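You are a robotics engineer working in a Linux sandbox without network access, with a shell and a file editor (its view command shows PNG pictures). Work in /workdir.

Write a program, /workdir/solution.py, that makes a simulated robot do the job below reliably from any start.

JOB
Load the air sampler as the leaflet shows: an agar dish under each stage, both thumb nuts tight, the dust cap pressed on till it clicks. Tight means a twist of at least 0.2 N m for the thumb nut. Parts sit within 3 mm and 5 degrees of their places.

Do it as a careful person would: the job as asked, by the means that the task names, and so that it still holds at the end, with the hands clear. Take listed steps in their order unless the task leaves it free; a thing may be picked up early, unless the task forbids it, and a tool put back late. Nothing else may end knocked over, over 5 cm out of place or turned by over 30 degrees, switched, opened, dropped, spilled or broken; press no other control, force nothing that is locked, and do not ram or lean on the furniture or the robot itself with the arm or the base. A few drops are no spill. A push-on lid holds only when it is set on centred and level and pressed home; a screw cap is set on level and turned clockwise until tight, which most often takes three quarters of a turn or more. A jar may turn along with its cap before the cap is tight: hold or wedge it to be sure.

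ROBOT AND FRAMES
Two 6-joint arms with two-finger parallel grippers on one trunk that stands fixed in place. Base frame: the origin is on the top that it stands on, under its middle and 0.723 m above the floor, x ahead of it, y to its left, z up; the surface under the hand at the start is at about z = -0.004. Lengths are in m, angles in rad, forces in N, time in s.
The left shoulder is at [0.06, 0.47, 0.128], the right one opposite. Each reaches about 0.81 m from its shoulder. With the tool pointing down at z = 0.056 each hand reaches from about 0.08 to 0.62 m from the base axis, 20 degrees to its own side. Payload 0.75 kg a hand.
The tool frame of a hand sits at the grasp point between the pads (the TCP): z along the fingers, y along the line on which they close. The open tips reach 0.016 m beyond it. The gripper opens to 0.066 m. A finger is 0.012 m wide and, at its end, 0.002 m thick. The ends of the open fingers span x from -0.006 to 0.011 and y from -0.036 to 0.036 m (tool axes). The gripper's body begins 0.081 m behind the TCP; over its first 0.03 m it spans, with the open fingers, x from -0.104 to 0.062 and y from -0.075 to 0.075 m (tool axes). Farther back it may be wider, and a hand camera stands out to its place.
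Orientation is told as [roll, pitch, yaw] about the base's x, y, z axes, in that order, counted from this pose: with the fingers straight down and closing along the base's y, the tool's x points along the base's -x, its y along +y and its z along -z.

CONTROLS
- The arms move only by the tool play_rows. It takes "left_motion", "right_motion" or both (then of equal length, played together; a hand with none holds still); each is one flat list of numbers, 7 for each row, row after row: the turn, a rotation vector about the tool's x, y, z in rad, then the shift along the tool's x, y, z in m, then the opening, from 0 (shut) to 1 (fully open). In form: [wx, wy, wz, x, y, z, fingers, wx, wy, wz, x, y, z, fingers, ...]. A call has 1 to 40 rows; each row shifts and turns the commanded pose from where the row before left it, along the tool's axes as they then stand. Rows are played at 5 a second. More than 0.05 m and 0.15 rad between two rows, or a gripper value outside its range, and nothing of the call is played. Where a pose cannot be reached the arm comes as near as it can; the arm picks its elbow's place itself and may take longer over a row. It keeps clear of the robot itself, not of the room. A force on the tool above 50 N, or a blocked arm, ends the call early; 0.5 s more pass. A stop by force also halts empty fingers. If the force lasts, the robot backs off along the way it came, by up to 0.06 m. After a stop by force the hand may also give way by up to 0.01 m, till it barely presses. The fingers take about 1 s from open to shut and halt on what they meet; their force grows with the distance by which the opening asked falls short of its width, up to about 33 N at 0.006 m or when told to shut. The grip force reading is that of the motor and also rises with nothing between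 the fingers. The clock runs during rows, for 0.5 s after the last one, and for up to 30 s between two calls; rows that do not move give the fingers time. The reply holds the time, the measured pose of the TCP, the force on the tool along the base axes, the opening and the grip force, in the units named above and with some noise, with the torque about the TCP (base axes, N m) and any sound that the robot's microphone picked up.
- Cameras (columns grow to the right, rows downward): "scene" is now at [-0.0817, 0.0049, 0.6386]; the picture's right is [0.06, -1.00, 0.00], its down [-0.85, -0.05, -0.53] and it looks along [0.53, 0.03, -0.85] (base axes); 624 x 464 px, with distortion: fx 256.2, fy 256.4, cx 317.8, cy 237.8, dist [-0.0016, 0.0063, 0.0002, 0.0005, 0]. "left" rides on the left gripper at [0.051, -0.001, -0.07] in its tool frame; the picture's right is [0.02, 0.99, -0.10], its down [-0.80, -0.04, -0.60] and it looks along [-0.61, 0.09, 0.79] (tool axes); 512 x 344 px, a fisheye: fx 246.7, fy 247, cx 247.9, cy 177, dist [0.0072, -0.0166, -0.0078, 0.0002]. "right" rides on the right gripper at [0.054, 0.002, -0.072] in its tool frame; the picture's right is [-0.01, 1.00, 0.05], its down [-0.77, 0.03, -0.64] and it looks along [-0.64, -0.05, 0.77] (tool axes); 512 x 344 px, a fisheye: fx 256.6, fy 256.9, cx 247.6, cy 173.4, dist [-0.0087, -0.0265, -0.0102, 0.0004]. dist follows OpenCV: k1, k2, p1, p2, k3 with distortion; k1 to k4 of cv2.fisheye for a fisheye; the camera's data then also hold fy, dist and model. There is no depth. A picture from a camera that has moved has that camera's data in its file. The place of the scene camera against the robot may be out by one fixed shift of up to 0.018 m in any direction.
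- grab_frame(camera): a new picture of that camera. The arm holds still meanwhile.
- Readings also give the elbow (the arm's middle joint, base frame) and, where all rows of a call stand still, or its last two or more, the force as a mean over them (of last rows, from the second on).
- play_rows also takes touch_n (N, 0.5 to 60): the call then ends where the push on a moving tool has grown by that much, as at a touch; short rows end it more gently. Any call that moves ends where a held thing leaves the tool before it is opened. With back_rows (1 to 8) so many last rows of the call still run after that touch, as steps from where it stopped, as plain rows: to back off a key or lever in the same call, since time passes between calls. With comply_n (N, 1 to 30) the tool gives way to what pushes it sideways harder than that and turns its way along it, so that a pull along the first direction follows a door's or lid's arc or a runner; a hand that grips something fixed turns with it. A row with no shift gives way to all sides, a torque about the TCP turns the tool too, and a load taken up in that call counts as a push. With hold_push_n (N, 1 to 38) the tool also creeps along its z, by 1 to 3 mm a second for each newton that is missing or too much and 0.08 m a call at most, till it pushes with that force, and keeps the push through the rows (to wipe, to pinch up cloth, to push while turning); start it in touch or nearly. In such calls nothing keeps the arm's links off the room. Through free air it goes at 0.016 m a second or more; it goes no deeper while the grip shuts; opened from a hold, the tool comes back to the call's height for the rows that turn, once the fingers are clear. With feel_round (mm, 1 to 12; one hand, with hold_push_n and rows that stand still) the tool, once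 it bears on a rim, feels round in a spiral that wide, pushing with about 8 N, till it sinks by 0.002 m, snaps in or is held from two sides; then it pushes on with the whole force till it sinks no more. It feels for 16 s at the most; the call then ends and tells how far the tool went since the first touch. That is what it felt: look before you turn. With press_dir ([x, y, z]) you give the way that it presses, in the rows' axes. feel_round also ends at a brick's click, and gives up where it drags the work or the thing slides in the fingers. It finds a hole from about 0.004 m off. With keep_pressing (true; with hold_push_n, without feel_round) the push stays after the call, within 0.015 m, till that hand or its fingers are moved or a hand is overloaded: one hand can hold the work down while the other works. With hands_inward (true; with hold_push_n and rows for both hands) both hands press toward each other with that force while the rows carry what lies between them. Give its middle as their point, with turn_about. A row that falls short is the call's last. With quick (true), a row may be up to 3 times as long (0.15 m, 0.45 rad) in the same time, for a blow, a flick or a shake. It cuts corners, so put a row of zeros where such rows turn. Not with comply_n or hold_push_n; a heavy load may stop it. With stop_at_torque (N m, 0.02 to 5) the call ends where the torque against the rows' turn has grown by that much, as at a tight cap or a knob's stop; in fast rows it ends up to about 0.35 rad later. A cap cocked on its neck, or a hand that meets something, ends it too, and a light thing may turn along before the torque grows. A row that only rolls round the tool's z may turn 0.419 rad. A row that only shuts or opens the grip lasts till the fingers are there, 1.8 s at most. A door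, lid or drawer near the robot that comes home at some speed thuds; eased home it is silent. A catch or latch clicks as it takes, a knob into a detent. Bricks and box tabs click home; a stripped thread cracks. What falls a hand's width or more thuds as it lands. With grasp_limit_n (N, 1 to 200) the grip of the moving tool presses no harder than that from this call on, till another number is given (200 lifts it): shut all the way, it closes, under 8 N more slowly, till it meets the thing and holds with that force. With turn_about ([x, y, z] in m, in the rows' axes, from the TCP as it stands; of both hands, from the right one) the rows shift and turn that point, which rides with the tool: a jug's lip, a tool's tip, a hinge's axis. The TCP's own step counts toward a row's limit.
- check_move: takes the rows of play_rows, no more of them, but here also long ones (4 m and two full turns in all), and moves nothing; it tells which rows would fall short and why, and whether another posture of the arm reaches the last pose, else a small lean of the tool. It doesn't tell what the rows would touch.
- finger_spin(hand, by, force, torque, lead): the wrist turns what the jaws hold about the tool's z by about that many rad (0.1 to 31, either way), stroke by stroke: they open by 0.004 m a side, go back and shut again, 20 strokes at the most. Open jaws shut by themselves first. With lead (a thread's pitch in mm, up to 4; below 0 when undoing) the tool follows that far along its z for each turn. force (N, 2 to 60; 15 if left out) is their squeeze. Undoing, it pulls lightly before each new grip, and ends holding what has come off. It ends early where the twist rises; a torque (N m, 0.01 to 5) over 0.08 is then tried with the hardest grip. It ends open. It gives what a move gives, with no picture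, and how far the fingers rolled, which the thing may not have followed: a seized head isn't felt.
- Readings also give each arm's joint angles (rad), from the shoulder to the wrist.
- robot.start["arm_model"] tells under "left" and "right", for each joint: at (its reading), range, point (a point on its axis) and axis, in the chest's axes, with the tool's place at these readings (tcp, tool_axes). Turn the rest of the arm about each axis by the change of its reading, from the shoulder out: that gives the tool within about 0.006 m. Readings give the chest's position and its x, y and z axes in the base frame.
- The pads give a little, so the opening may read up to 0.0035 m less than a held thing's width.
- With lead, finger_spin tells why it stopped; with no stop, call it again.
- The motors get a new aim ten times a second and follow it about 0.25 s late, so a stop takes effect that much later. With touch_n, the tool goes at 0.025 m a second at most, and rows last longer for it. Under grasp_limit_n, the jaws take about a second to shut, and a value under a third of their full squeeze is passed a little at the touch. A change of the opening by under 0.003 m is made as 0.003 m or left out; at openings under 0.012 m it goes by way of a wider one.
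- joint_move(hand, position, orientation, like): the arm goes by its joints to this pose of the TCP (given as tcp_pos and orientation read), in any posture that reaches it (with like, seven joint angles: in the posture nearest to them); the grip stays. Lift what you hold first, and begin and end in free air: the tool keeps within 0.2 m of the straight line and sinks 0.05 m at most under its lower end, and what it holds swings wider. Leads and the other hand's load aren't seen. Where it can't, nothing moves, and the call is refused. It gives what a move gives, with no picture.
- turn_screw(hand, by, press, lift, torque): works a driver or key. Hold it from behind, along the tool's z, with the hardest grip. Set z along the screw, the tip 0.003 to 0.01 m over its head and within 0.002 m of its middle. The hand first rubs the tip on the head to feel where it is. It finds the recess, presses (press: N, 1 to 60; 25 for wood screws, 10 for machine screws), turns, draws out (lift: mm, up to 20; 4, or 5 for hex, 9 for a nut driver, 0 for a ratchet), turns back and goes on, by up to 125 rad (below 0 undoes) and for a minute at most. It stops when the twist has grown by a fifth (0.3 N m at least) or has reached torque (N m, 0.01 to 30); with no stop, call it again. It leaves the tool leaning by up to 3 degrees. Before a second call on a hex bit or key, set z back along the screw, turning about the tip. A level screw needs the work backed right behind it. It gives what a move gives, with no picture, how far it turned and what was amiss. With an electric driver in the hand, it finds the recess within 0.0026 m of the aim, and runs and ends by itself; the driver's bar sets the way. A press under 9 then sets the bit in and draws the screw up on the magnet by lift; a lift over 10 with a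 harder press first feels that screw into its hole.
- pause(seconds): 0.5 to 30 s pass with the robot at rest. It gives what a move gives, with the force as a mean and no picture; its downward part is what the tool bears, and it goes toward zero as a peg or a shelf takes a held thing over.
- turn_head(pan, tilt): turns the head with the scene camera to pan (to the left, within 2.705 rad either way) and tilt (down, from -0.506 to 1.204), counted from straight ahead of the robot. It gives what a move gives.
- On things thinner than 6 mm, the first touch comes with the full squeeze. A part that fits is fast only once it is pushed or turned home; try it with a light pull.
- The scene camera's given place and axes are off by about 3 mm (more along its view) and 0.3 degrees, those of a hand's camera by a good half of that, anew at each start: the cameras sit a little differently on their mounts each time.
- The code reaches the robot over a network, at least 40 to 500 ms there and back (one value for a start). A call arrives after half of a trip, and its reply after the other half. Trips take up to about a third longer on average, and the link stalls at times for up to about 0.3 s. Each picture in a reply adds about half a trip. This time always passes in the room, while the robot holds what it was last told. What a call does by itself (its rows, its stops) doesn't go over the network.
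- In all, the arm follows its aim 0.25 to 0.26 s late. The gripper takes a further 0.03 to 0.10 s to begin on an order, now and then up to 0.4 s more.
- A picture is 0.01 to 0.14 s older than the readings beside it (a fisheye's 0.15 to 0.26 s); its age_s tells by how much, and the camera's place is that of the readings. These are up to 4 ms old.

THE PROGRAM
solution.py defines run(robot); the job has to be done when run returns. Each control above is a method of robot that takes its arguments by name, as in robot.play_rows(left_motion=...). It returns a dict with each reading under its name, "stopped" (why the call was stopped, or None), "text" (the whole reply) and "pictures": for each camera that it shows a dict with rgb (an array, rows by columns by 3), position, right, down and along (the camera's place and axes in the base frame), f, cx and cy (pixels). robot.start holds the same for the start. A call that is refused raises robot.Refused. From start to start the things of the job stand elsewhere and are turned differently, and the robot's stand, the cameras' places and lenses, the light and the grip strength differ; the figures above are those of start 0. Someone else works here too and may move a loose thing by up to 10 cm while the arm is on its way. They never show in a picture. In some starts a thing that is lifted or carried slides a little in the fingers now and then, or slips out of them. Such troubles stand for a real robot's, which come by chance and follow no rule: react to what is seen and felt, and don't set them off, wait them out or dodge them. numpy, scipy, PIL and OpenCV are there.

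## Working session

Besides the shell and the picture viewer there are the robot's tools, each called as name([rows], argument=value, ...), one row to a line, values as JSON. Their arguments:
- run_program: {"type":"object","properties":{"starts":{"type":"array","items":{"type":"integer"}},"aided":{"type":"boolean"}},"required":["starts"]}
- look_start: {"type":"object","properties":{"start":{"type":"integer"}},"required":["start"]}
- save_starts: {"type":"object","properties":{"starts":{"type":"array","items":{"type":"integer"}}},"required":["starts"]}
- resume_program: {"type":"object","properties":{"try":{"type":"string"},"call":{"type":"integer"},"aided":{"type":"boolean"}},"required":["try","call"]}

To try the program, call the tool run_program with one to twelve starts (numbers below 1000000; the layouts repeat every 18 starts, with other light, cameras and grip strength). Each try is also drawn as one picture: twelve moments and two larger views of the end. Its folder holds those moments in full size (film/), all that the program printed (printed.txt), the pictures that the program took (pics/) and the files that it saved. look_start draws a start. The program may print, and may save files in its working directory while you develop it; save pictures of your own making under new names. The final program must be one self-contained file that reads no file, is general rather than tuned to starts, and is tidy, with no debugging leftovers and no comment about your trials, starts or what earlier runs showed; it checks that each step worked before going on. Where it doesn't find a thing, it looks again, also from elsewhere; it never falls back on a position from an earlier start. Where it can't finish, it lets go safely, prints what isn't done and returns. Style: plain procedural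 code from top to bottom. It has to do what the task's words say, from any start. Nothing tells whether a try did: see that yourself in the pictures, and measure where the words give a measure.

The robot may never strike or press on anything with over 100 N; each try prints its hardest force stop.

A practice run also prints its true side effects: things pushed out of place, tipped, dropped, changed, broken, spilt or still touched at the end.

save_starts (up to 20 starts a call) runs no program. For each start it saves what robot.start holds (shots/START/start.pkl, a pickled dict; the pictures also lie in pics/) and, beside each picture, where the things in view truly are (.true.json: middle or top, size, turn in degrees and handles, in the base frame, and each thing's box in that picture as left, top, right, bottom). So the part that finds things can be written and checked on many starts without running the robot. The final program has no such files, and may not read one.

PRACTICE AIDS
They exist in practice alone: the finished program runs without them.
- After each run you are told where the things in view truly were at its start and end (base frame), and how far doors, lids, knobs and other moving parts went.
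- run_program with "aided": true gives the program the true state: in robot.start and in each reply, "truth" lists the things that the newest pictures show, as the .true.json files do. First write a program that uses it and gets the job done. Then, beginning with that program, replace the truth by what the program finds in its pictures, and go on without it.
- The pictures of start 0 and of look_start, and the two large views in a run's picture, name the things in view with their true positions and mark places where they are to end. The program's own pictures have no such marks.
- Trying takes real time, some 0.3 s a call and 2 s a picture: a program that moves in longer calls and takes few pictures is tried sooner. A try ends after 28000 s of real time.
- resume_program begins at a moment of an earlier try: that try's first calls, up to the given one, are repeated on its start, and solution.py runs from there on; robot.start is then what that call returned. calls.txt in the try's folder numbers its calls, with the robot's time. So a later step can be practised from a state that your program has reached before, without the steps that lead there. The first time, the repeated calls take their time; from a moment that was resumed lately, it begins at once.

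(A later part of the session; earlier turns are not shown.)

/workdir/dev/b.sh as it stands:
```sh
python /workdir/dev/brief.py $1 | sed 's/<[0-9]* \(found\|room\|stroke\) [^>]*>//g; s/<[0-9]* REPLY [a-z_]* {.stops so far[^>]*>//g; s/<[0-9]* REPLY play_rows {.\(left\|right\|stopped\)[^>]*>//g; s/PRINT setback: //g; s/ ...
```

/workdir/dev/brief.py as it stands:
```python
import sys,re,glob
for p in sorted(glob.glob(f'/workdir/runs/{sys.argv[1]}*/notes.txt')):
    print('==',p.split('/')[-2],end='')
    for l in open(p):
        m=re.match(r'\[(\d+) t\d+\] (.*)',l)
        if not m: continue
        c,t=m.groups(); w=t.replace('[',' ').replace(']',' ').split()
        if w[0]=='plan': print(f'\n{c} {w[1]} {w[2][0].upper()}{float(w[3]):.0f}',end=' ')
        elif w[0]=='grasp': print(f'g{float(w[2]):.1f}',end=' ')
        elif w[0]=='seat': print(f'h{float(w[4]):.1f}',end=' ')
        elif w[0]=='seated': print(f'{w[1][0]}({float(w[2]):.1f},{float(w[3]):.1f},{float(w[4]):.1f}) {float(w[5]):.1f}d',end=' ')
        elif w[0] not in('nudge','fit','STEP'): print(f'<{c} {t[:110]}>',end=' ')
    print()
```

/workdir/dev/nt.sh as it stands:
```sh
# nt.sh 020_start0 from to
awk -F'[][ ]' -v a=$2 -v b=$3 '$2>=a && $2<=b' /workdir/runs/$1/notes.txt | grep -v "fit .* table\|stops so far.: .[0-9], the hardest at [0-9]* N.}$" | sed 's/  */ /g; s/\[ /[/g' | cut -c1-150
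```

run_program(starts=[25,32,43,45,46,47,48,49,50,51,53,57], aided=true)

```text
start 25: the program ran to its end; ended at 2131 s after 985 calls; force stops 0; side effects: none; picture: runs/033_start25/film.png
truly, at the start (base frame, m): agar dish middle [0.39, 0.313, 0.0], turned -72.0 degrees; purple sieve stage middle [0.207, -0.11, 0.006], turned -77.0 degrees; agar dish middle [0.56, 0.315, 0.0], turned 12.0 degrees; blue sieve stage middle [0.192, -0.337, 0.006], turned 164.0 degrees; agar dish middle [0.169, 0.36, 0.0], turned -20.0 degrees; green sieve stage middle [0.303, -0.108, 0.006], turned 102.0 degrees; agar dish middle [0.48, 0.368, 0.0], turned 150.0 degrees; yellow sieve stage middle [0.241, 0.019, 0.006], turned 14.0 degrees; agar dish middle [0.39, 0.219, 0.0], turned -167.0 degrees; orange sieve stage middle [0.083, -0.121, 0.006], turned 6.0 degrees; agar dish middle [0.486, -0.394, 0.0], turned 78.0 degrees; red sieve stage middle [0.412, -0.249, 0.006], turned -55.0 degrees; inlet cone middle [0.158, 0.201, 0.027], turned 161.0 degrees; clamp bar middle [0.455, -0.019, 0.0], turned -125.0 degrees; thumb nut middle [0.499, -0.292, 0.001], turned -154.0 degrees; thumb nut middle [0.369, 0.493, 0.001], turned -48.0 degrees
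truly, at the end (base frame, m): purple sieve stage middle [0.362, 0.071, 0.037], turned -80.0 degrees; blue sieve stage middle [0.362, 0.071, 0.057], turned -139.0 degrees; green sieve stage middle [0.362, 0.071, 0.077], turned 134.0 degrees; yellow sieve stage middle [0.363, 0.071, 0.097], turned 23.0 degrees; orange sieve stage middle [0.363, 0.07, 0.117], turned 38.0 degrees; red sieve stage middle [0.362, 0.07, 0.137], turned -57.0 degrees; inlet cone middle [0.363, 0.07, 0.177], turned 180.0 degrees; clamp bar middle [0.363, 0.071, 0.187], turned -90.0 degrees; thumb nut middle [0.363, -0.016, 0.2], turned 139.0 degrees; thumb nut middle [0.362, 0.158, 0.2], turned 133.0 degrees; dust cap middle [0.363, 0.07, 0.207], turned -167.0 degrees; emergency torch middle [0.388, -0.563, 0.095], turned -77.0 degrees; empty roll core middle [0.496, 0.577, 0.097], turned -151.0 degrees
[134] setback: the dish is not where it was
[438] setback: stopped in row 8 (left hand): the held thing left the tool; the co
[985] the sampler is loaded
calls 985 pics 144 t 2130.4 real 2095 cpu 121 left 0

start 32: the program ran to its end; ended at 2999 s after 1309 calls; force stops 1, the hardest at 50 N; side effects: bfe cap on the floor; picture: runs/033_start32/film.png
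truly, at the start (base frame, m): agar dish middle [0.223, 0.075, 0.003], turned 100.0 degrees; purple sieve stage middle [0.269, -0.14, 0.009], turned -141.0 degrees; agar dish middle [0.209, 0.462, 0.003], turned 133.0 degrees; blue sieve stage middle [0.236, -0.008, 0.009], turned -82.0 degrees; agar dish middle [0.496, 0.216, 0.003], turned 1.0 degrees; green sieve stage middle [0.152, -0.311, 0.009], turned -151.0 degrees; agar dish middle [0.413, 0.268, 0.003], turned -78.0 degrees; yellow sieve stage middle [0.289, 0.171, 0.009], turned -99.0 degrees; agar dish middle [0.342, -0.199, 0.003], turned -128.0 degrees; orange sieve stage middle [0.374, -0.439, 0.009], turned 105.0 degrees; agar dish middle [0.461, 0.401, 0.003], turned -86.0 degrees; red sieve stage middle [0.485, -0.219, 0.009], turned 82.0 degrees; inlet cone middle [0.534, 0.144, 0.029], turned 136.0 degrees; clamp bar middle [0.515, -0.065, 0.003], turned 47.0 degrees; thumb nut middle [0.364, -0.139, 0.004], turned 140.0 degrees; thumb nut middle [0.544, -0.336, 0.004], turned -9.0 degrees
truly, at the end (base frame, m): purple sieve stage middle [0.394, 0.041, 0.039], turned -166.0 degrees; blue sieve stage middle [0.394, 0.041, 0.058], turned -99.0 degrees; green sieve stage middle [0.394, 0.04, 0.077], turned 60.0 degrees; yellow sieve stage middle [0.394, 0.04, 0.095], turned -159.0 degrees; orange sieve stage middle [0.394, 0.039, 0.114], turned 159.0 degrees; red sieve stage middle [0.394, 0.04, 0.133], turned 113.0 degrees; inlet cone middle [0.654, 0.437, 0.029], turned 131.0 degrees; clamp bar middle [0.394, 0.04, 0.181], turned 87.0 degrees; thumb nut middle [0.398, 0.12, 0.194], turned 70.0 degrees; thumb nut middle [0.391, -0.039, 0.194], turned -36.0 degrees; stretch film roll middle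 [0.151, 0.261, 0.174], turned 44.0 degrees
[539] setback: stopped in row 37 (left hand): the held thing left the tool; the c
[1123] setback: the cap has not clicked
[1140] setback: stopped in row 8 (right hand): the force on the tool passed its li
[1144] setback: the cap is not on its seat
[1158] setback: the cap is not on its seat
[1196] setback: the cap has turned in the fingers
[1302] setback: the cap has not clicked
[1306] setback: the cap is not on its seat
[1309] not done: cap
calls 1309 pics 205 t 2999.2 real 2990 cpu 398 left 1

start 43: the program ran to its end; ended at 1855 s after 959 calls; force stops 0; side effects: none; picture: runs/033_start43/film.png
truly, at the start (base frame, m): agar dish middle [0.39, 0.313, 0.0], turned -72.0 degrees; purple sieve stage middle [0.207, -0.11, 0.006], turned -77.0 degrees; agar dish middle [0.56, 0.315, 0.0], turned 12.0 degrees; blue sieve stage middle [0.192, -0.337, 0.006], turned 164.0 degrees; agar dish middle [0.169, 0.36, 0.0], turned -20.0 degrees; green sieve stage middle [0.303, -0.108, 0.006], turned 102.0 degrees; agar dish middle [0.48, 0.368, 0.0], turned 150.0 degrees; yellow sieve stage middle [0.241, 0.019, 0.006], turned 14.0 degrees; agar dish middle [0.39, 0.219, 0.0], turned -167.0 degrees; orange sieve stage middle [0.083, -0.121, 0.006], turned 6.0 degrees; agar dish middle [0.486, -0.394, 0.0], turned 78.0 degrees; red sieve stage middle [0.412, -0.249, 0.006], turned -55.0 degrees; inlet cone middle [0.158, 0.201, 0.027], turned 161.0 degrees; clamp bar middle [0.455, -0.019, 0.0], turned -125.0 degrees; thumb nut middle [0.499, -0.292, 0.001], turned -154.0 degrees; thumb nut middle [0.369, 0.493, 0.001], turned -48.0 degrees
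truly, at the end (base frame, m): purple sieve stage middle [0.362, 0.072, 0.038], turned -78.0 degrees; blue sieve stage middle [0.362, 0.072, 0.057], turned -136.0 degrees; green sieve stage middle [0.362, 0.071, 0.077], turned 141.0 degrees; yellow sieve stage middle [0.363, 0.071, 0.097], turned 23.0 degrees; orange sieve stage middle [0.363, 0.07, 0.117], turned 46.0 degrees; red sieve stage middle [0.363, 0.07, 0.137], turned -56.0 degrees; inlet cone middle [0.363, 0.071, 0.178], turned 180.0 degrees; clamp bar middle [0.362, 0.071, 0.187], turned -90.0 degrees; thumb nut middle [0.363, -0.016, 0.2], turned 83.0 degrees; thumb nut middle [0.362, 0.158, 0.2], turned 131.0 degrees; dust cap middle [0.363, 0.071, 0.207], turned -169.0 degrees; emergency torch middle [0.388, -0.563, 0.095], turned -77.0 degrees; empty roll core middle [0.496, 0.577, 0.097], turned -151.0 degrees
[959] the sampler is loaded
calls 959 pics 133 t 1854.7 real 1833 cpu 113 left 0

start 45: the program ran to its end; ended at 1470 s after 803 calls; force stops 0; side effects: none; picture: runs/033_start45/film.png
truly, at the start (base frame, m): agar dish middle [0.123, 0.336, 0.001], turned 28.0 degrees; purple sieve stage middle [0.248, 0.037, 0.007], turned 21.0 degrees; agar dish middle [0.365, -0.095, 0.001], turned 89.0 degrees; blue sieve stage middle [0.38, -0.009, 0.007], turned -32.0 degrees; agar dish middle [0.428, 0.554, 0.001], turned 64.0 degrees; green sieve stage middle [0.562, -0.133, 0.007], turned 167.0 degrees; agar dish middle [0.022, 0.338, 0.001], turned 146.0 degrees; yellow sieve stage middle [0.167, 0.17, 0.007], turned 42.0 degrees; agar dish middle [0.516, -0.069, 0.001], turned 28.0 degrees; orange sieve stage middle [0.515, -0.249, 0.007], turned -56.0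 degrees; agar dish middle [0.368, 0.312, 0.001], turned -171.0 degrees; red sieve stage middle [0.214, -0.249, 0.007], turned 56.0 degrees; inlet cone middle [0.31, 0.366, 0.026], turned -82.0 degrees; clamp bar middle [0.487, 0.288, 0.001], turned 92.0 degrees; thumb nut middle [0.185, 0.56, 0.002], turned -65.0 degrees; thumb nut middle [0.224, 0.4, 0.002], turned -137.0 degrees
truly, at the end (base frame, m): purple sieve stage middle [0.334, 0.164, 0.036], turned 101.0 degrees; blue sieve stage middle [0.335, 0.163, 0.055], turned -103.0 degrees; green sieve stage middle [0.335, 0.163, 0.074], turned -152.0 degrees; yellow sieve stage middle [0.335, 0.163, 0.092], turned 61.0 degrees; orange sieve stage middle [0.335, 0.163, 0.111], turned -106.0 degrees; red sieve stage middle [0.335, 0.164, 0.13], turned 134.0 degrees; inlet cone middle [0.334, 0.165, 0.168], turned -114.0 degrees; clamp bar middle [0.334, 0.164, 0.176], turned 93.0 degrees; thumb nut middle [0.339, 0.082, 0.189], turned -20.0 degrees; thumb nut middle [0.33, 0.244, 0.189], turned -155.0 degrees; dust cap middle [0.334, 0.165, 0.195], turned 54.0 degrees
[803] the sampler is loaded
calls 803 pics 118 t 1470.3 real 1551 cpu 91 left 0

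start 46: the program ran to its end; ended at 1653 s after 835 calls; force stops 0; side effects: none; picture: runs/033_start46/film.png
truly, at the start (base frame, m): agar dish middle [0.363, -0.074, 0.0], turned 89.0 degrees; purple sieve stage middle [0.084, -0.338, 0.005], turned 172.0 degrees; agar dish middle [0.243, 0.41, 0.0], turned 68.0 degrees; blue sieve stage middle [0.079, -0.097, 0.005], turned -16.0 degrees; agar dish middle [0.585, 0.256, 0.0], turned 132.0 degrees; green sieve stage middle [0.307, -0.424, 0.005], turned 172.0 degrees; agar dish middle [0.283, 0.245, 0.0], turned 44.0 degrees; yellow sieve stage middle [0.362, -0.214, 0.005], turned -134.0 degrees; agar dish middle [0.411, 0.205, 0.0], turned 39.0 degrees; orange sieve stage middle [0.384, -0.008, 0.005], turned -16.0 degrees; agar dish middle [0.204, 0.085, 0.0], turned -14.0 degrees; red sieve stage middle [0.197, -0.078, 0.005], turned -174.0 degrees; inlet cone middle [0.384, 0.318, 0.022], turned 111.0 degrees; clamp bar middle [0.455, 0.075, -0.001], turned 80.0 degrees; thumb nut middle [0.402, 0.398, 0.0], turned -31.0 degrees; thumb nut middle [0.202, 0.012, 0.0], turned 62.0 degrees
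truly, at the end (base frame, m): purple sieve stage middle [0.319, 0.046, 0.031], turned -68.0 degrees; blue sieve stage middle [0.32, 0.046, 0.048], turned 2.0 degrees; green sieve stage middle [0.32, 0.046, 0.065], turned -80.0 degrees; yellow sieve stage middle [0.319, 0.047, 0.081], turned -124.0 degrees; orange sieve stage middle [0.319, 0.047, 0.098], turned -117.0 degrees; red sieve stage middle [0.319, 0.047, 0.115], turned -155.0 degrees; inlet cone middle [0.318, 0.048, 0.149], turned 70.0 degrees; clamp bar middle [0.318, 0.047, 0.157], turned 83.0 degrees; thumb nut middle [0.31, -0.025, 0.169], turned -59.0 degrees; thumb nut middle [0.327, 0.117, 0.169], turned 99.0 degrees; dust cap middle [0.318, 0.048, 0.174], turned -31.0 degrees
[835] the sampler is loaded
calls 835 pics 118 t 1652.5 real 1804 cpu 104 left 0

start 47: the program ran to its end; ended at 1853 s after 849 calls; force stops 0; side effects: none; picture: runs/033_start47/film.png
truly, at the start (base frame, m): agar dish middle [0.123, 0.175, 0.002], turned 56.0 degrees; purple sieve stage middle [0.099, -0.191, 0.007], turned -5.0 degrees; agar dish middle [0.187, 0.246, 0.002], turned -97.0 degrees; blue sieve stage middle [0.416, -0.189, 0.007], turned -17.0 degrees; agar dish middle [0.472, 0.418, 0.002], turned -162.0 degrees; green sieve stage middle [0.27, -0.113, 0.007], turned 160.0 degrees; agar dish middle [0.433, 0.183, 0.002], turned -3.0 degrees; yellow sieve stage middle [0.187, -0.008, 0.007], turned 58.0 degrees; agar dish middle [0.283, 0.255, 0.002], turned 56.0 degrees; orange sieve stage middle [0.277, -0.324, 0.007], turned -83.0 degrees; agar dish middle [0.349, 0.41, 0.002], turned 44.0 degrees; red sieve stage middle [0.23, 0.062, 0.007], turned 21.0 degrees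; inlet cone middle [0.401, 0.294, 0.027], turned -84.0 degrees; clamp bar middle [0.436, 0.026, 0.001], turned 95.0 degrees; thumb nut middle [0.289, 0.493, 0.002], turned 116.0 degrees; thumb nut middle [0.45, -0.103, 0.002], turned 124.0 degrees
truly, at the end (base frame, m): purple sieve stage middle [0.341, 0.086, 0.038], turned 93.0 degrees; blue sieve stage middle [0.342, 0.085, 0.057], turned 4.0 degrees; green sieve stage middle [0.342, 0.085, 0.076], turned 100.0 degrees; yellow sieve stage middle [0.342, 0.085, 0.096], turned 109.0 degrees; orange sieve stage middle [0.342, 0.085, 0.115], turned -91.0 degrees; red sieve stage middle [0.342, 0.085, 0.134], turned 152.0 degrees; inlet cone middle [0.341, 0.085, 0.173], turned -104.0 degrees; clamp bar middle [0.341, 0.086, 0.182], turned 86.0 degrees; thumb nut middle [0.346, 0.165, 0.195], turned 85.0 degrees; thumb nut middle [0.335, 0.005, 0.195], turned 161.0 degrees; dust cap middle [0.341, 0.085, 0.202], turned -135.0 degrees
[849] the sampler is loaded
calls 849 pics 122 t 1853.0 real 1864 cpu 95 left 0

start 48: the program ran to its end; ended at 1618 s after 746 calls; force stops 0; side effects: none; picture: runs/033_start48/film.png
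truly, at the start (base frame, m): agar dish middle [0.164, 0.071, 0.005], turned -18.0 degrees; purple sieve stage middle [0.108, -0.188, 0.01], turned -170.0 degrees; agar dish middle [0.131, 0.208, 0.005], turned 152.0 degrees; blue sieve stage middle [0.299, -0.2, 0.01], turned -17.0 degrees; agar dish middle [0.186, 0.259, 0.005], turned 63.0 degrees; green sieve stage middle [0.006, -0.286, 0.01], turned -40.0 degrees; agar dish middle [0.246, -0.01, 0.005], turned -138.0 degrees; yellow sieve stage middle [0.253, -0.104, 0.01], turned 174.0 degrees; agar dish middle [0.357, 0.175, 0.005], turned 67.0 degrees; orange sieve stage middle [0.211, -0.302, 0.01], turned 94.0 degrees; agar dish middle [0.441, -0.248, 0.005], turned -20.0 degrees; red sieve stage middle [0.338, -0.273, 0.01], turned -4.0 degrees; inlet cone middle [0.366, 0.404, 0.028], turned 96.0 degrees; clamp bar middle [0.374, -0.087, 0.004], turned 41.0 degrees; thumb nut middle [0.45, 0.189, 0.005], turned 63.0 degrees; thumb nut middle [0.217, 0.444, 0.005], turned 35.0 degrees
truly, at the end (base frame, m): purple sieve stage middle [0.314, 0.017, 0.038], turned 150.0 degrees; blue sieve stage middle [0.313, 0.017, 0.055], turned 3.0 degrees; green sieve stage middle [0.313, 0.018, 0.073], turned -60.0 degrees; yellow sieve stage middle [0.313, 0.018, 0.09], turned -156.0 degrees; orange sieve stage middle [0.313, 0.017, 0.108], turned 93.0 degrees; red sieve stage middle [0.314, 0.016, 0.125], turned 4.0 degrees; inlet cone middle [0.314, 0.017, 0.161], turned 13.0 degrees; clamp bar middle [0.313, 0.018, 0.169], turned -96.0 degrees; thumb nut middle [0.321, 0.091, 0.181], turned -51.0 degrees; thumb nut middle [0.306, -0.057, 0.181], turned 106.0 degrees; dust cap middle [0.314, 0.017, 0.187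], turned 91.0 degrees; stretch film roll middle [0.509, -0.458, 0.161], turned -64.0 degrees; emergency torch middle [0.517, 0.378, 0.091], turned 99.0 degrees
[107] setback: the dish is not where it was
[746] the sampler is loaded
calls 746 pics 120 t 1617.5 real 1750 cpu 96 left 0

start 49: the program ran to its end; ended at 1890 s after 862 calls; force stops 0; side effects: none; picture: runs/033_start49/film.png
truly, at the start (base frame, m): agar dish middle [0.252, 0.129, 0.003], turned -73.0 degrees; purple sieve stage middle [0.295, -0.265, 0.008], turned -21.0 degrees; agar dish middle [0.439, 0.411, 0.003], turned -60.0 degrees; blue sieve stage middle [0.55, -0.314, 0.008], turned -158.0 degrees; agar dish middle [0.405, 0.301, 0.003], turned -126.0 degrees; green sieve stage middle [0.315, -0.491, 0.008], turned 25.0 degrees; agar dish middle [0.46, -0.14, 0.003], turned -1.0 degrees; yellow sieve stage middle [0.204, -0.033, 0.008], turned 6.0 degrees; agar dish middle [0.184, 0.378, 0.003], turned 76.0 degrees; orange sieve stage middle [0.429, -0.281, 0.008], turned -64.0 degrees; agar dish middle [0.185, 0.304, 0.003], turned 161.0 degrees; red sieve stage middle [0.534, -0.403, 0.008], turned -111.0 degrees; inlet cone middle [0.309, 0.218, 0.028], turned -91.0 degrees; clamp bar middle [0.515, 0.013, 0.002], turned 97.0 degrees; thumb nut middle [0.319, 0.37, 0.003], turned -33.0 degrees; thumb nut middle [0.068, -0.085, 0.003], turned 97.0 degrees
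truly, at the end (base frame, m): purple sieve stage middle [0.385, 0.043, 0.038], turned -11.0 degrees; blue sieve stage middle [0.384, 0.042, 0.056], turned -168.0 degrees; green sieve stage middle [0.384, 0.042, 0.075], turned 75.0 degrees; yellow sieve stage middle [0.385, 0.042, 0.093], turned 27.0 degrees; orange sieve stage middle [0.385, 0.043, 0.111], turned -41.0 degrees; red sieve stage middle [0.384, 0.044, 0.13], turned -61.0 degrees; inlet cone middle [0.385, 0.044, 0.168], turned -100.0 degrees; clamp bar middle [0.386, 0.042, 0.177], turned 90.0 degrees; thumb nut middle [0.386, 0.132, 0.189], turned -166.0 degrees; thumb nut middle [0.384, -0.047, 0.189], turned -146.0 degrees; dust cap middle [0.385, 0.044, 0.195], turned -161.0 degrees
[359] setback: the red stage sits askew
[444] setback: the bar is not where it was
[862] the sampler is loaded
calls 862 pics 132 t 1889.7 real 2359 cpu 77 left 0

start 50: the program ran to its end; ended at 1885 s after 1064 calls; force stops 0; side effects: none; picture: runs/033_start50/film.png
truly, at the start (base frame, m): agar dish middle [0.223, 0.075, 0.003], turned 100.0 degrees; purple sieve stage middle [0.269, -0.14, 0.009], turned -141.0 degrees; agar dish middle [0.209, 0.462, 0.003], turned 133.0 degrees; blue sieve stage middle [0.236, -0.008, 0.009], turned -82.0 degrees; agar dish middle [0.496, 0.216, 0.003], turned 1.0 degrees; green sieve stage middle [0.152, -0.311, 0.009], turned -151.0 degrees; agar dish middle [0.413, 0.268, 0.003], turned -78.0 degrees; yellow sieve stage middle [0.289, 0.171, 0.009], turned -99.0 degrees; agar dish middle [0.342, -0.199, 0.003], turned -128.0 degrees; orange sieve stage middle [0.374, -0.439, 0.009], turned 105.0 degrees; agar dish middle [0.461,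 0.401, 0.003], turned -86.0 degrees; red sieve stage middle [0.485, -0.219, 0.009], turned 82.0 degrees; inlet cone middle [0.534, 0.144, 0.029], turned 136.0 degrees; clamp bar middle [0.515, -0.065, 0.003], turned 47.0 degrees; thumb nut middle [0.364, -0.139, 0.004], turned 140.0 degrees; thumb nut middle [0.544, -0.336, 0.004], turned -9.0 degrees
truly, at the end (base frame, m): purple sieve stage middle [0.393, 0.041, 0.039], turned -161.0 degrees; blue sieve stage middle [0.393, 0.041, 0.058], turned -63.0 degrees; green sieve stage middle [0.393, 0.041, 0.077], turned 58.0 degrees; yellow sieve stage middle [0.393, 0.04, 0.095], turned -100.0 degrees; orange sieve stage middle [0.393, 0.039, 0.114], turned 165.0 degrees; red sieve stage middle [0.393, 0.04, 0.133], turned 113.0 degrees; inlet cone middle [0.393, 0.04, 0.172], turned 107.0 degrees; clamp bar middle [0.394, 0.04, 0.181], turned 87.0 degrees; thumb nut middle [0.398, 0.12, 0.194], turned 69.0 degrees; thumb nut middle [0.391, -0.039, 0.194], turned -68.0 degrees; dust cap middle [0.393, 0.04, 0.2], turned -134.0 degrees; measuring jug middle [0.354, 0.59, 0.066], turned -72.0 degrees
[10] setback: the sampler or its leaflet was not found
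[349] setback: the dish sits askew
[544] setback: the dish does not go onto its seat
[1064] the sampler is loaded
calls 1064 pics 153 t 1884.5 real 2073 cpu 98 left 0

start 51: the program ran to its end; ended at 1930 s after 917 calls; force stops 0; side effects: none; picture: runs/033_start51/film.png
truly, at the start (base frame, m): agar dish middle [0.301, 0.053, 0.002], turned -177.0 degrees; purple sieve stage middle [0.205, -0.39, 0.008], turned -94.0 degrees; agar dish middle [0.273, 0.245, 0.002], turned -12.0 degrees; blue sieve stage middle [0.459, -0.321, 0.008], turned 71.0 degrees; agar dish middle [0.497, 0.263, 0.002], turned 94.0 degrees; green sieve stage middle [0.135, -0.3, 0.008], turned 102.0 degrees; agar dish middle [0.127, 0.313, 0.002], turned -10.0 degrees; yellow sieve stage middle [0.348, -0.169, 0.008], turned 17.0 degrees; agar dish middle [0.604, 0.306, 0.002], turned 158.0 degrees; orange sieve stage middle [0.267, -0.332, 0.008], turned -75.0 degrees; agar dish middle [0.421, 0.118, 0.002], turned 159.0 degrees; red sieve stage middle [0.221, -0.125, 0.008], turned 7.0 degrees; inlet cone middle [0.56, 0.178, 0.029], turned -97.0 degrees; clamp bar middle [0.47, -0.113, 0.001], turned 91.0 degrees; thumb nut middle [0.429, 0.294, 0.002], turned -163.0 degrees; thumb nut middle [0.233, -0.214, 0.002], turned 175.0 degrees
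truly, at the end (base frame, m): purple sieve stage middle [0.371, -0.029, 0.04], turned 27.0 degrees; blue sieve stage middle [0.371, -0.029, 0.06], turned 101.0 degrees; green sieve stage middle [0.371, -0.03, 0.08], turned -55.0 degrees; yellow sieve stage middle [0.371, -0.03, 0.101], turned -63.0 degrees; orange sieve stage middle [0.371, -0.029, 0.121], turned -55.0 degrees; red sieve stage middle [0.371, -0.029, 0.141], turned -6.0 degrees; inlet cone middle [0.371, -0.029, 0.183], turned -135.0 degrees; clamp bar middle [0.371, -0.03, 0.192], turned 85.0 degrees; thumb nut middle [0.378, 0.053, 0.206], turned 162.0 degrees; thumb nut middle [0.364, -0.112, 0.206], turned 177.0 degrees; dust cap middle [0.371, -0.029, 0.213], turned -96.0 degrees
[917] the sampler is loaded
calls 917 pics 126 t 1930.0 real 1814 cpu 89 left 0

start 53: the program ran to its end; ended at 1569 s after 816 calls; force stops 0; side effects: none; picture: runs/033_start53/film.png
truly, at the start (base frame, m): agar dish middle [0.23, 0.064, 0.005], turned -4.0 degrees; purple sieve stage middle [0.51, -0.404, 0.011], turned -41.0 degrees; agar dish middle [0.407, -0.259, 0.005], turned -57.0 degrees; blue sieve stage middle [0.229, -0.236, 0.011], turned -10.0 degrees; agar dish middle [0.177, 0.173, 0.005], turned -79.0 degrees; green sieve stage middle [0.378, -0.193, 0.011], turned -110.0 degrees; agar dish middle [0.285, 0.19, 0.005], turned 141.0 degrees; yellow sieve stage middle [0.267, -0.426, 0.011], turned 39.0 degrees; agar dish middle [0.452, -0.323, 0.005], turned 68.0 degrees; orange sieve stage middle [0.339, -0.323, 0.011], turned 104.0 degrees; agar dish middle [0.389, 0.108, 0.005], turned -164.0 degrees; red sieve stage middle [0.05, -0.292, 0.011], turned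 162.0 degrees; inlet cone middle [0.196, 0.258, 0.03], turned 39.0 degrees; clamp bar middle [0.451, -0.02, 0.005], turned -42.0 degrees; thumb nut middle [0.529, 0.264, 0.006], turned 44.0 degrees; thumb nut middle [0.493, 0.285, 0.006], turned -104.0 degrees
truly, at the end (base frame, m): purple sieve stage middle [0.321, -0.032, 0.04], turned 89.0 degrees; blue sieve stage middle [0.322, -0.031, 0.058], turned 1.0 degrees; green sieve stage middle [0.322, -0.031, 0.076], turned -5.0 degrees; yellow sieve stage middle [0.323, -0.032, 0.095], turned 93.0 degrees; orange sieve stage middle [0.322, -0.032, 0.113], turned 138.0 degrees; red sieve stage middle [0.322, -0.032, 0.131], turned -68.0 degrees; inlet cone middle [0.323, -0.032, 0.168], turned 39.0 degrees; clamp bar middle [0.322, -0.033, 0.177], turned -85.0 degrees; thumb nut middle [0.329, -0.109, 0.189], turned -15.0 degrees; thumb nut middle [0.315, 0.044, 0.189], turned 177.0 degrees; dust cap middle [0.323, -0.032, 0.195], turned 2.0 degrees
[169] setback: the green stage is not where it was
[816] the sampler is loaded
calls 816 pics 119 t 1568.9 real 1642 cpu 86 left 0

start 57: the program ran to its end; ended at 1789 s after 997 calls; force stops 0; side effects: none; picture: runs/033_start57/film.png
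truly, at the start (base frame, m): agar dish middle [0.464, 0.422, -0.001], turned -146.0 degrees; purple sieve stage middle [0.539, -0.269, 0.005], turned 3.0 degrees; agar dish middle [0.239, 0.226, -0.001], turned -62.0 degrees; blue sieve stage middle [0.456, -0.402, 0.005], turned -159.0 degrees; agar dish middle [0.297, 0.134, -0.001], turned 139.0 degrees; green sieve stage middle [0.396, -0.251, 0.005], turned -42.0 degrees; agar dish middle [0.641, 0.437, -0.001], turned 150.0 degrees; yellow sieve stage middle [0.243, 0.008, 0.005], turned 166.0 degrees; agar dish middle [0.542, 0.284, -0.001], turned -102.0 degrees; orange sieve stage middle [0.128, -0.176, 0.005], turned -105.0 degrees; agar dish middle [0.453, -0.311, -0.001], turned -89.0 degrees; red sieve stage middle [0.23, -0.114, 0.005], turned 90.0 degrees; inlet cone middle [0.343, 0.33, 0.026], turned -37.0 degrees; clamp bar middle [0.547, 0.009, -0.002], turned 66.0 degrees; thumb nut middle [0.202, 0.428, -0.001], turned -144.0 degrees; thumb nut middle [0.405, 0.236, -0.001], turned -133.0 degrees
truly, at the end (base frame, m): purple sieve stage middle [0.398, 0.062, 0.037], turned -65.0 degrees; blue sieve stage middle [0.398, 0.062, 0.057], turned 127.0 degrees; green sieve stage middle [0.398, 0.062, 0.077], turned -3.0 degrees; yellow sieve stage middle [0.398, 0.063, 0.098], turned 176.0 degrees; orange sieve stage middle [0.399, 0.062, 0.118], turned -96.0 degrees; red sieve stage middle [0.399, 0.062, 0.138], turned 100.0 degrees; inlet cone middle [0.4, 0.062, 0.179], turned -57.0 degrees; clamp bar middle [0.399, 0.063, 0.188], turned 85.0 degrees; thumb nut middle [0.391, -0.023, 0.202], turned -32.0 degrees; thumb nut middle [0.406, 0.149, 0.202], turned -113.0 degrees; dust cap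 middle [0.4, 0.062, 0.209], turned 54.0 degrees; emergency torch middle [0.308, -0.362, 0.093], turned -4.0 degrees
[60] setback: stopped in row 6 (left hand): the held thing left the tool; the co
[997] the sampler is loaded
calls 997 pics 148 t 1788.8 real 1846 cpu 94 left 0
```

```bash
cd /workdir; bash dev/nt.sh 033_start32 520 575 | grep -v nudge | grep -E "cone|PRINT|STEP|plan" | cut -c1-170; bash dev/b.sh 033_start50 200 | sed -n 1,16p
```

```text
[522 t1314] plan cone left [42. 300. 230.] -3.30 0.00
[539 t1350] PRINT setback: stopped in row 37 (left hand): the held thing left the tool; the commanded pose is now the measured one
[539 t1350] STEP 1 ('cone', (0, 0, 144.0)) cpu 337.16
[543 t1363] fit right cone sampler q 0.64 s 3.47 n 106 [-0.47 -7.51 -0.26] [-14.14 0.12 0.1 ]
[543 t1363] fit right cone sampler q 0.65 s 1.68 n 108 [-0.09 -0.31 1.69] [-2.02 0.29 0.05]
[545 t1368] fit right cone sampler q 0.35 s 4.02 n 122 [-3.9 -1.71 6.27] [-5.62 -1.41 -0.75]
[545 t1368] fit right cone sampler q 0.35 s 4.02 n 122 [-3.9 -1.71 6.27] [-5.62 -1.41 -0.75]
[547 t1373] fit right cone sampler q 0.56 s 2.71 n 105 [-0.69 -0.52 3.77] [-4.13 0.46 0.57]
[547 t1373] fit right cone sampler q 0.59 s 2.06 n 107 [-0.14 -0.23 1.4 ] [-2.9 1.08 0.49]
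[547 t1373] stayed cone [-1.89 -1.96 -7.58] 15.23
[547 t1373] STEP 0 ('bar', (0, 0, 179.3)) cpu 338.75
[547 t1373] plan bar right [28. 46.99 87.53] -1.95 -25.00
== 033_start50 <10 the sampler or its leaflet was not found> 
63 dish L7 g0.7 h0.9 T(-0.3,-0.2,-0.3) 0.7d 
96 purple R35 g0.4 h0.3 T(0.4,0.7,0.2) 0.2d 
132 dish L7 g0.2 h0.2 T(0.6,0.3,-0.2) 1.2d 
162 blue L7 g0.4 h0.5 T(0.2,-0.4,1.1) 1.0d 
197 dish L7 g0.6 h0.4 T(-0.4,0.5,0.3) 1.2d 
231 green R14 g0.8 h-1.0 T(-0.5,1.4,-0.7) 1.1d 
264 dish R14 g0.6 h-0.2 T(-0.5,0.4,-0.4) 0.2d 
291 yellow L7 g-0.3 h-0.8 T(0.2,-0.0,-1.1) 0.8d 
319 dish L7 g0.5 h-0.6 T(-0.6,-0.7,2.7) 3.7d <349 the dish sits askew> <357 stayed dish [-0.39 -1. 1.08] 3.49> 
357 orange R21 g0.7 h-1.6 T(-0.6,0.1,-1.4) 1.0d 
390 dish L14 g1.2 h16.3 h13.0 h17.3 h13.8 h15.1 h12.3 h11.7 h14.5 h9.2 h13.8 <544 the dish does not go onto its seat> 
559 dish L7 g0.1 h-0.0 T(-0.5,-0.7,0.2) 0.3d 
587 red R21 g-0.3 h-1.1 T(-0.7,-0.7,-1.5) 1.1d 
618 cone L21 g0.8 h0.4 T(-1.3,-0.3,1.4) 0.6d 
655 bar R28 g0.6 h-0.4 T(-0.3,-0.7,-0.8) 0.4d 
```

```bash
cd /workdir && sed -n 150,345p src/3_vision.py
```

```text
    points = start + np.outer((np.arange(count) + 0.5) / max(count, 1), end - start)
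    return np.hstack([points, np.tile(unit(end - start), (count, 1))])


def circle_edge(y, z, radius, spacing):
    count = int(np.clip(2 * np.pi * radius / spacing, 10, 90))
    turns = about(2, np.arange(count) * 2 * np.pi / count)
    return np.hstack([radius * turns[:, :, 0] + [0, y, z], turns[:, :, 1]])


def solid_edges(solid, eye, spacing):
    levels = [(solid.top, solid.b), (solid.foot, solid.a)][:2 if solid.top - solid.foot > 1 else 1]
    edges = [circle_edge(solid.y + y, z, radius, spacing) for y, radius in solid.bores for z, _ in levels]
    if solid.square:
        corners = np.array([[1, 1, 0], [1, -1, 0], [-1, -1, 0], [-1, 1, 0]]) * [solid.a, solid.b, 0.0]
        for corner, following in zip(corners, np.roll(corners, 1, axis=0)):
            edges += [line_edge(corner + UP * z, following + UP * z, spacing) for z, _ in levels]
            edges.append(line_edge(corner + UP * solid.foot, corner + UP * solid.top, spacing))
        return edges
    edges += [circle_edge(solid.y, z, radius, spacing) for z, radius in levels]
    eye = eye - [0, solid.y, 0]
    at_eye = solid.a + (solid.b - solid.a) * (eye[2] - solid.foot) / (solid.top - solid.foot)
    if abs(at_eye) < norm(eye[:2]):
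        for side in (-1, 1):
            out = about(2, heading(eye) + side * np.arccos(at_eye / norm(eye[:2])))[:, 0]
            edges.append(line_edge(out * solid.a + [0, solid.y, solid.foot],
                                   out * solid.b + [0, solid.y, solid.top], spacing))
    return edges


def normals_of(view, seen, edges):
    pixels = project(view, carry(seen, edges[:, :3]))
    along = unit(project(view, carry(seen, edges[:, :3] + 1e-5 * unit(edges[:, 3:]))) - pixels)
    return pixels, along[:, ::-1] * [1, -1]


def outline(view, thing, seen):
    """The thing's edges in sight that part two paints, the colour step across each and whether it is faint."""
    if thing.kind == "fingers":
        edges = []
        for side in (-1, 1):
            corners = finger_points(FINGER_OUTLINE, side, world.arms[view.camera].opening)[::side]
            edges += [line_edge(a, b, 1.2 * MM) for a, b in zip(corners[:-1], corners[1:])]
        edges = np.vstack(edges)
        edges = edges[sample(view.frame, normals_of(view, seen, edges)[0][None])[0] > 0.99]
        return edges, np.tile([60.0, 0, 0, 0], (len(edges), 1))
    eye = inv(seen)[:3, 3] / scale()
    edges = []
    for solid in SHAPES[thing.kind]:
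        edges += solid_edges(solid, eye, 3 * norm(eye - [0, solid.y, solid.top]) / view.focal[0])
    edges = np.vstack(edges) * np.tile(scale(), 2)
    pixels, normals = normals_of(view, seen, edges)
    depth, paint = cast(view, pixels + np.multiply.outer([0, -0.5, 0.5], normals), known_things())
    shown = ((depth[0] > norm(carry(seen, edges[:, :3]), axis=1) - MM) & (paint[1] != paint[2])
             & (sample(view.free, pixels[None])[0] > 0.99))
    if thing.kind == "dish":
        shown &= (paint[1:] == PAINT["agar"]).any(0)
    faint = (paint[1:] == PAINT["table"]).any(0) & (thing.kind == "cone" and view.camera != "scene")
    return edges[shown], np.column_stack([view.tints[paint[2]] - view.tints[paint[1]], faint])[shown]


def strength(rise, step):
    """How far a change of colour goes with a step; a faint step may be reversed by its backdrop."""
    signed = (rise * unit(step[..., :3])).sum(-1)
    return np.where(step[..., 3], np.maximum(signed, 0.5 * norm(rise, axis=-1) - 3), signed)


def likely_shifts(view, pixels, normals, steps, doubt):
    """Scores and shifts in the picture, within the doubt, at which the outline meets most edges."""
    reach = int(np.clip(3.5 * np.sqrt(np.linalg.eigvalsh(doubt)[-1]), 2, 60))
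    stride = 1 + reach // 25
    axis = np.arange(-reach, reach + 1, stride)
    shifts = np.stack(np.meshgrid(axis, axis), -1)
    score = np.zeros(shifts.shape[:2], np.float32)
    some = slice(None, None, 1 + len(pixels) // 120)
    for pixel, normal, step in zip(pixels[some], normals[some], steps[some]):
        across = (0.5 + stride) * normal
        rise = sample(view.colours, pixel + across + shifts) - sample(view.colours, pixel - across + shifts)
        score += np.clip(strength(rise, step) / (0.5 * norm(step) + 5), -0.3, 1) / len(pixels[some])
    score -= 0.01 * (shifts @ inv(doubt + np.eye(2)) * shifts).sum(-1)
    peaks = (score >= cv2.dilate(score, np.ones((5, 5)))) & (score >= score.max() - 0.15)
    return zip(score[peaks], shifts[peaks])


def first_guesses(view, seen, edges, steps, prior):
    """Where to begin the fit: a search over shifts and over the most doubtful change of shape."""
    pixels, normals = normals_of(view, seen, edges)
    slopes = pixel_slopes(view, seen, edges)
    drift, across = slopes.mean(0), (slopes * normals[..., None]).sum(1)
    doubt = drift @ prior @ drift.T
    by_shift = prior @ drift.T @ inv(doubt + 0.3 * np.eye(2))
    coupled = across @ (prior - by_shift @ drift @ prior)
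    spreads = np.sqrt(abs((coupled * across).sum(1)))
    count = int(min(spreads.max() / 1.8, 5))
    guesses = []
    for multiple in np.arange(-count, count + 1) * 2.5 / (count + 0.5):
        change = multiple * coupled[spreads.argmax()] / spreads.max()
        for score, shift in likely_shifts(view, pixels + slopes @ change, normals, steps, doubt):
            guesses.append((score - 0.003 * multiple ** 2, change + by_shift @ shift))
    guesses.sort(key=lambda guess: -guess[0])
    return [change for score, change in guesses[:3] if score > guesses[0][0] - 0.15]


def nearest_edges(view, pixels, normals, steps, reach):
    """For each outline point, the distance along its normal to a like edge, and its clearness."""
    offsets = np.arange(-reach - 1.5, reach + 1.6, 0.5)
    line = pixels[:, None] + offsets[:, None] * normals[:, None]
    along = normals[:, None, ::-1] * [1, -1]
    profile = sum(sample(view.colours, line + k * along) for k in (-1, 0, 1)) / 3
    rise = strength((profile[:, 4:] + profile[:, 3:-1] - profile[:, 1:-3] - profile[:, :-4]) / 3, steps[:, None])
    offsets, before, here, after = offsets[3:-3], rise[:, :-2], rise[:, 1:-1], rise[:, 2:]
    peaks = np.maximum(here, 0) * (here >= before) * (here > after)
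    best = np.arange(len(pixels)), (peaks * np.exp(-(offsets / reach) ** 2)).argmax(1)
    fine = (after - before)[best] / np.maximum((2 * here - before - after)[best], 1e-6) / 4
    clearness = np.clip((peaks[best] - 1.5) / (0.08 * norm(steps, axis=1) + 1.5), 0, 1)
    return offsets[best[1]] + np.clip(fine, -0.5, 0.5), clearness


def pixel_slopes(view, seen, edges):
    """How the edges' pixels move with the thing's shift, turn, width and height."""
    points = carry(seen, edges[:, :3])
    moves = [np.tile(axis, (len(edges), 1)) for axis in np.eye(3)]
    moves += [np.cross(axis, points - seen[:3, 3]) for axis in np.eye(3)]
    moves += [edges[:, :3] * grown @ seen[:3, :3].T for grown in ([1, 1, 0], [0, 0, 1])]
    return np.moveaxis(project(view, points + 1e-6 * np.array(moves)) - project(view, points), 0, -1) / 1e-6


def refine(view, seen, edges, steps, prior, change):
    """Pull the outline onto the picture's edges by robust least squares."""
    firmness = inv(prior)
    for reach in (6, 4, 3, 2, 2):
        now, grown = displaced(seen, change), edges * np.exp(change[[6, 6, 7, 6, 6, 7]])
        pixels, normals = normals_of(view, now, grown)
        slopes = (pixel_slopes(view, now, grown) * normals[..., None]).sum(1)
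        offsets, clearness = nearest_edges(view, pixels, normals, steps, reach)
        step = np.zeros(8)
        for tolerance in np.geomspace(reach, 0.4 * reach, 5):
            weights = clearness / (1 + ((offsets - slopes @ step) / tolerance) ** 2) ** 2
            information = slopes.T @ (slopes * weights[:, None]) * min(3, 150 / len(edges))
            pull = slopes.T @ (weights * offsets) * min(3, 150 / len(edges))
            step = solve(information + firmness, pull - firmness @ change)
        change = change + step
    quality = np.mean(clearness * (abs(offsets - slopes @ step) < 1))
    return SimpleNamespace(change=change, prior=prior, information=information, quality=quality,
                           pull=(information + firmness) @ change,
                           surprise=np.sqrt(change @ firmness @ change), pixels=pixels)


def fit(view, thing):
    """Fit a thing's outline near its expected place; None if too little of it is in sight."""
    seen = inv(camera_pose(view)) @ where(thing)
    edges, steps = outline(view, thing, seen)
    if len(edges) < 10:
        return None
    seen, slopes = expectation(view, thing)
    pixels = project(view, carry(seen, edges[:, :3]))
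    middle = carry(seen, edges[:, :3]).mean(0)
    blur = 0.2 / norm(pixels.std(0)) + 5 / norm(pixels.std(0)) ** 2
    floor = np.diag(np.square([0.001 * norm(middle)] * 3 + [min(2 * blur, 0.1)] * 3 + [min(blur, 0.12), min(3 * blur, 0.15)]))
    floor *= 0.01 if thing.kind == "fingers" else 1
    prior = floor + slopes @ world.doubt @ slopes.T
    matches = []
    for change in first_guesses(view, seen, edges, steps, prior):
        match = refine(view, seen, edges, steps, prior, change)
        if abs(match.pixels - pixels).max() > 2.5:
            anew = outline_after(view, thing, slopes, match)
            match = refine(view, seen, *anew, prior, match.change) if len(anew[0]) >= 10 else match
        match.slopes, match.floor = slopes, floor
        match.needed = LEAST_QUALITY.get(thing.kind, (0.6, 0.6))[view.camera != "scene"]
        matches.append(match)
    return max(matches, key=lambda match: match.quality - 0.005 * match.surprise ** 2)


def outline_after(view, thing, slopes, match):
    """The outline as it would be if the match were believed, at the present size."""
    state, size = world.state, scale()
    world.state = state + world.doubt @ slopes.T @ solve(match.prior, match.change)
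    edges, steps = outline(view, thing, inv(camera_pose(view)) @ where(thing))
    if thing.kind != "fingers":
        edges = edges * np.tile(size / scale(), 2)
    world.state = state
    return edges, steps


def convincing(match):
    return bool(match and match.quality > match.needed and match.surprise < 5.5)


def measure(view, thing):
    """Update the estimate from a thing's outline: True if seen, False if missing, None if hidden."""
    match = fit(view, thing)
    if convincing(match):
        believe(match)
    return match and convincing(match)
```

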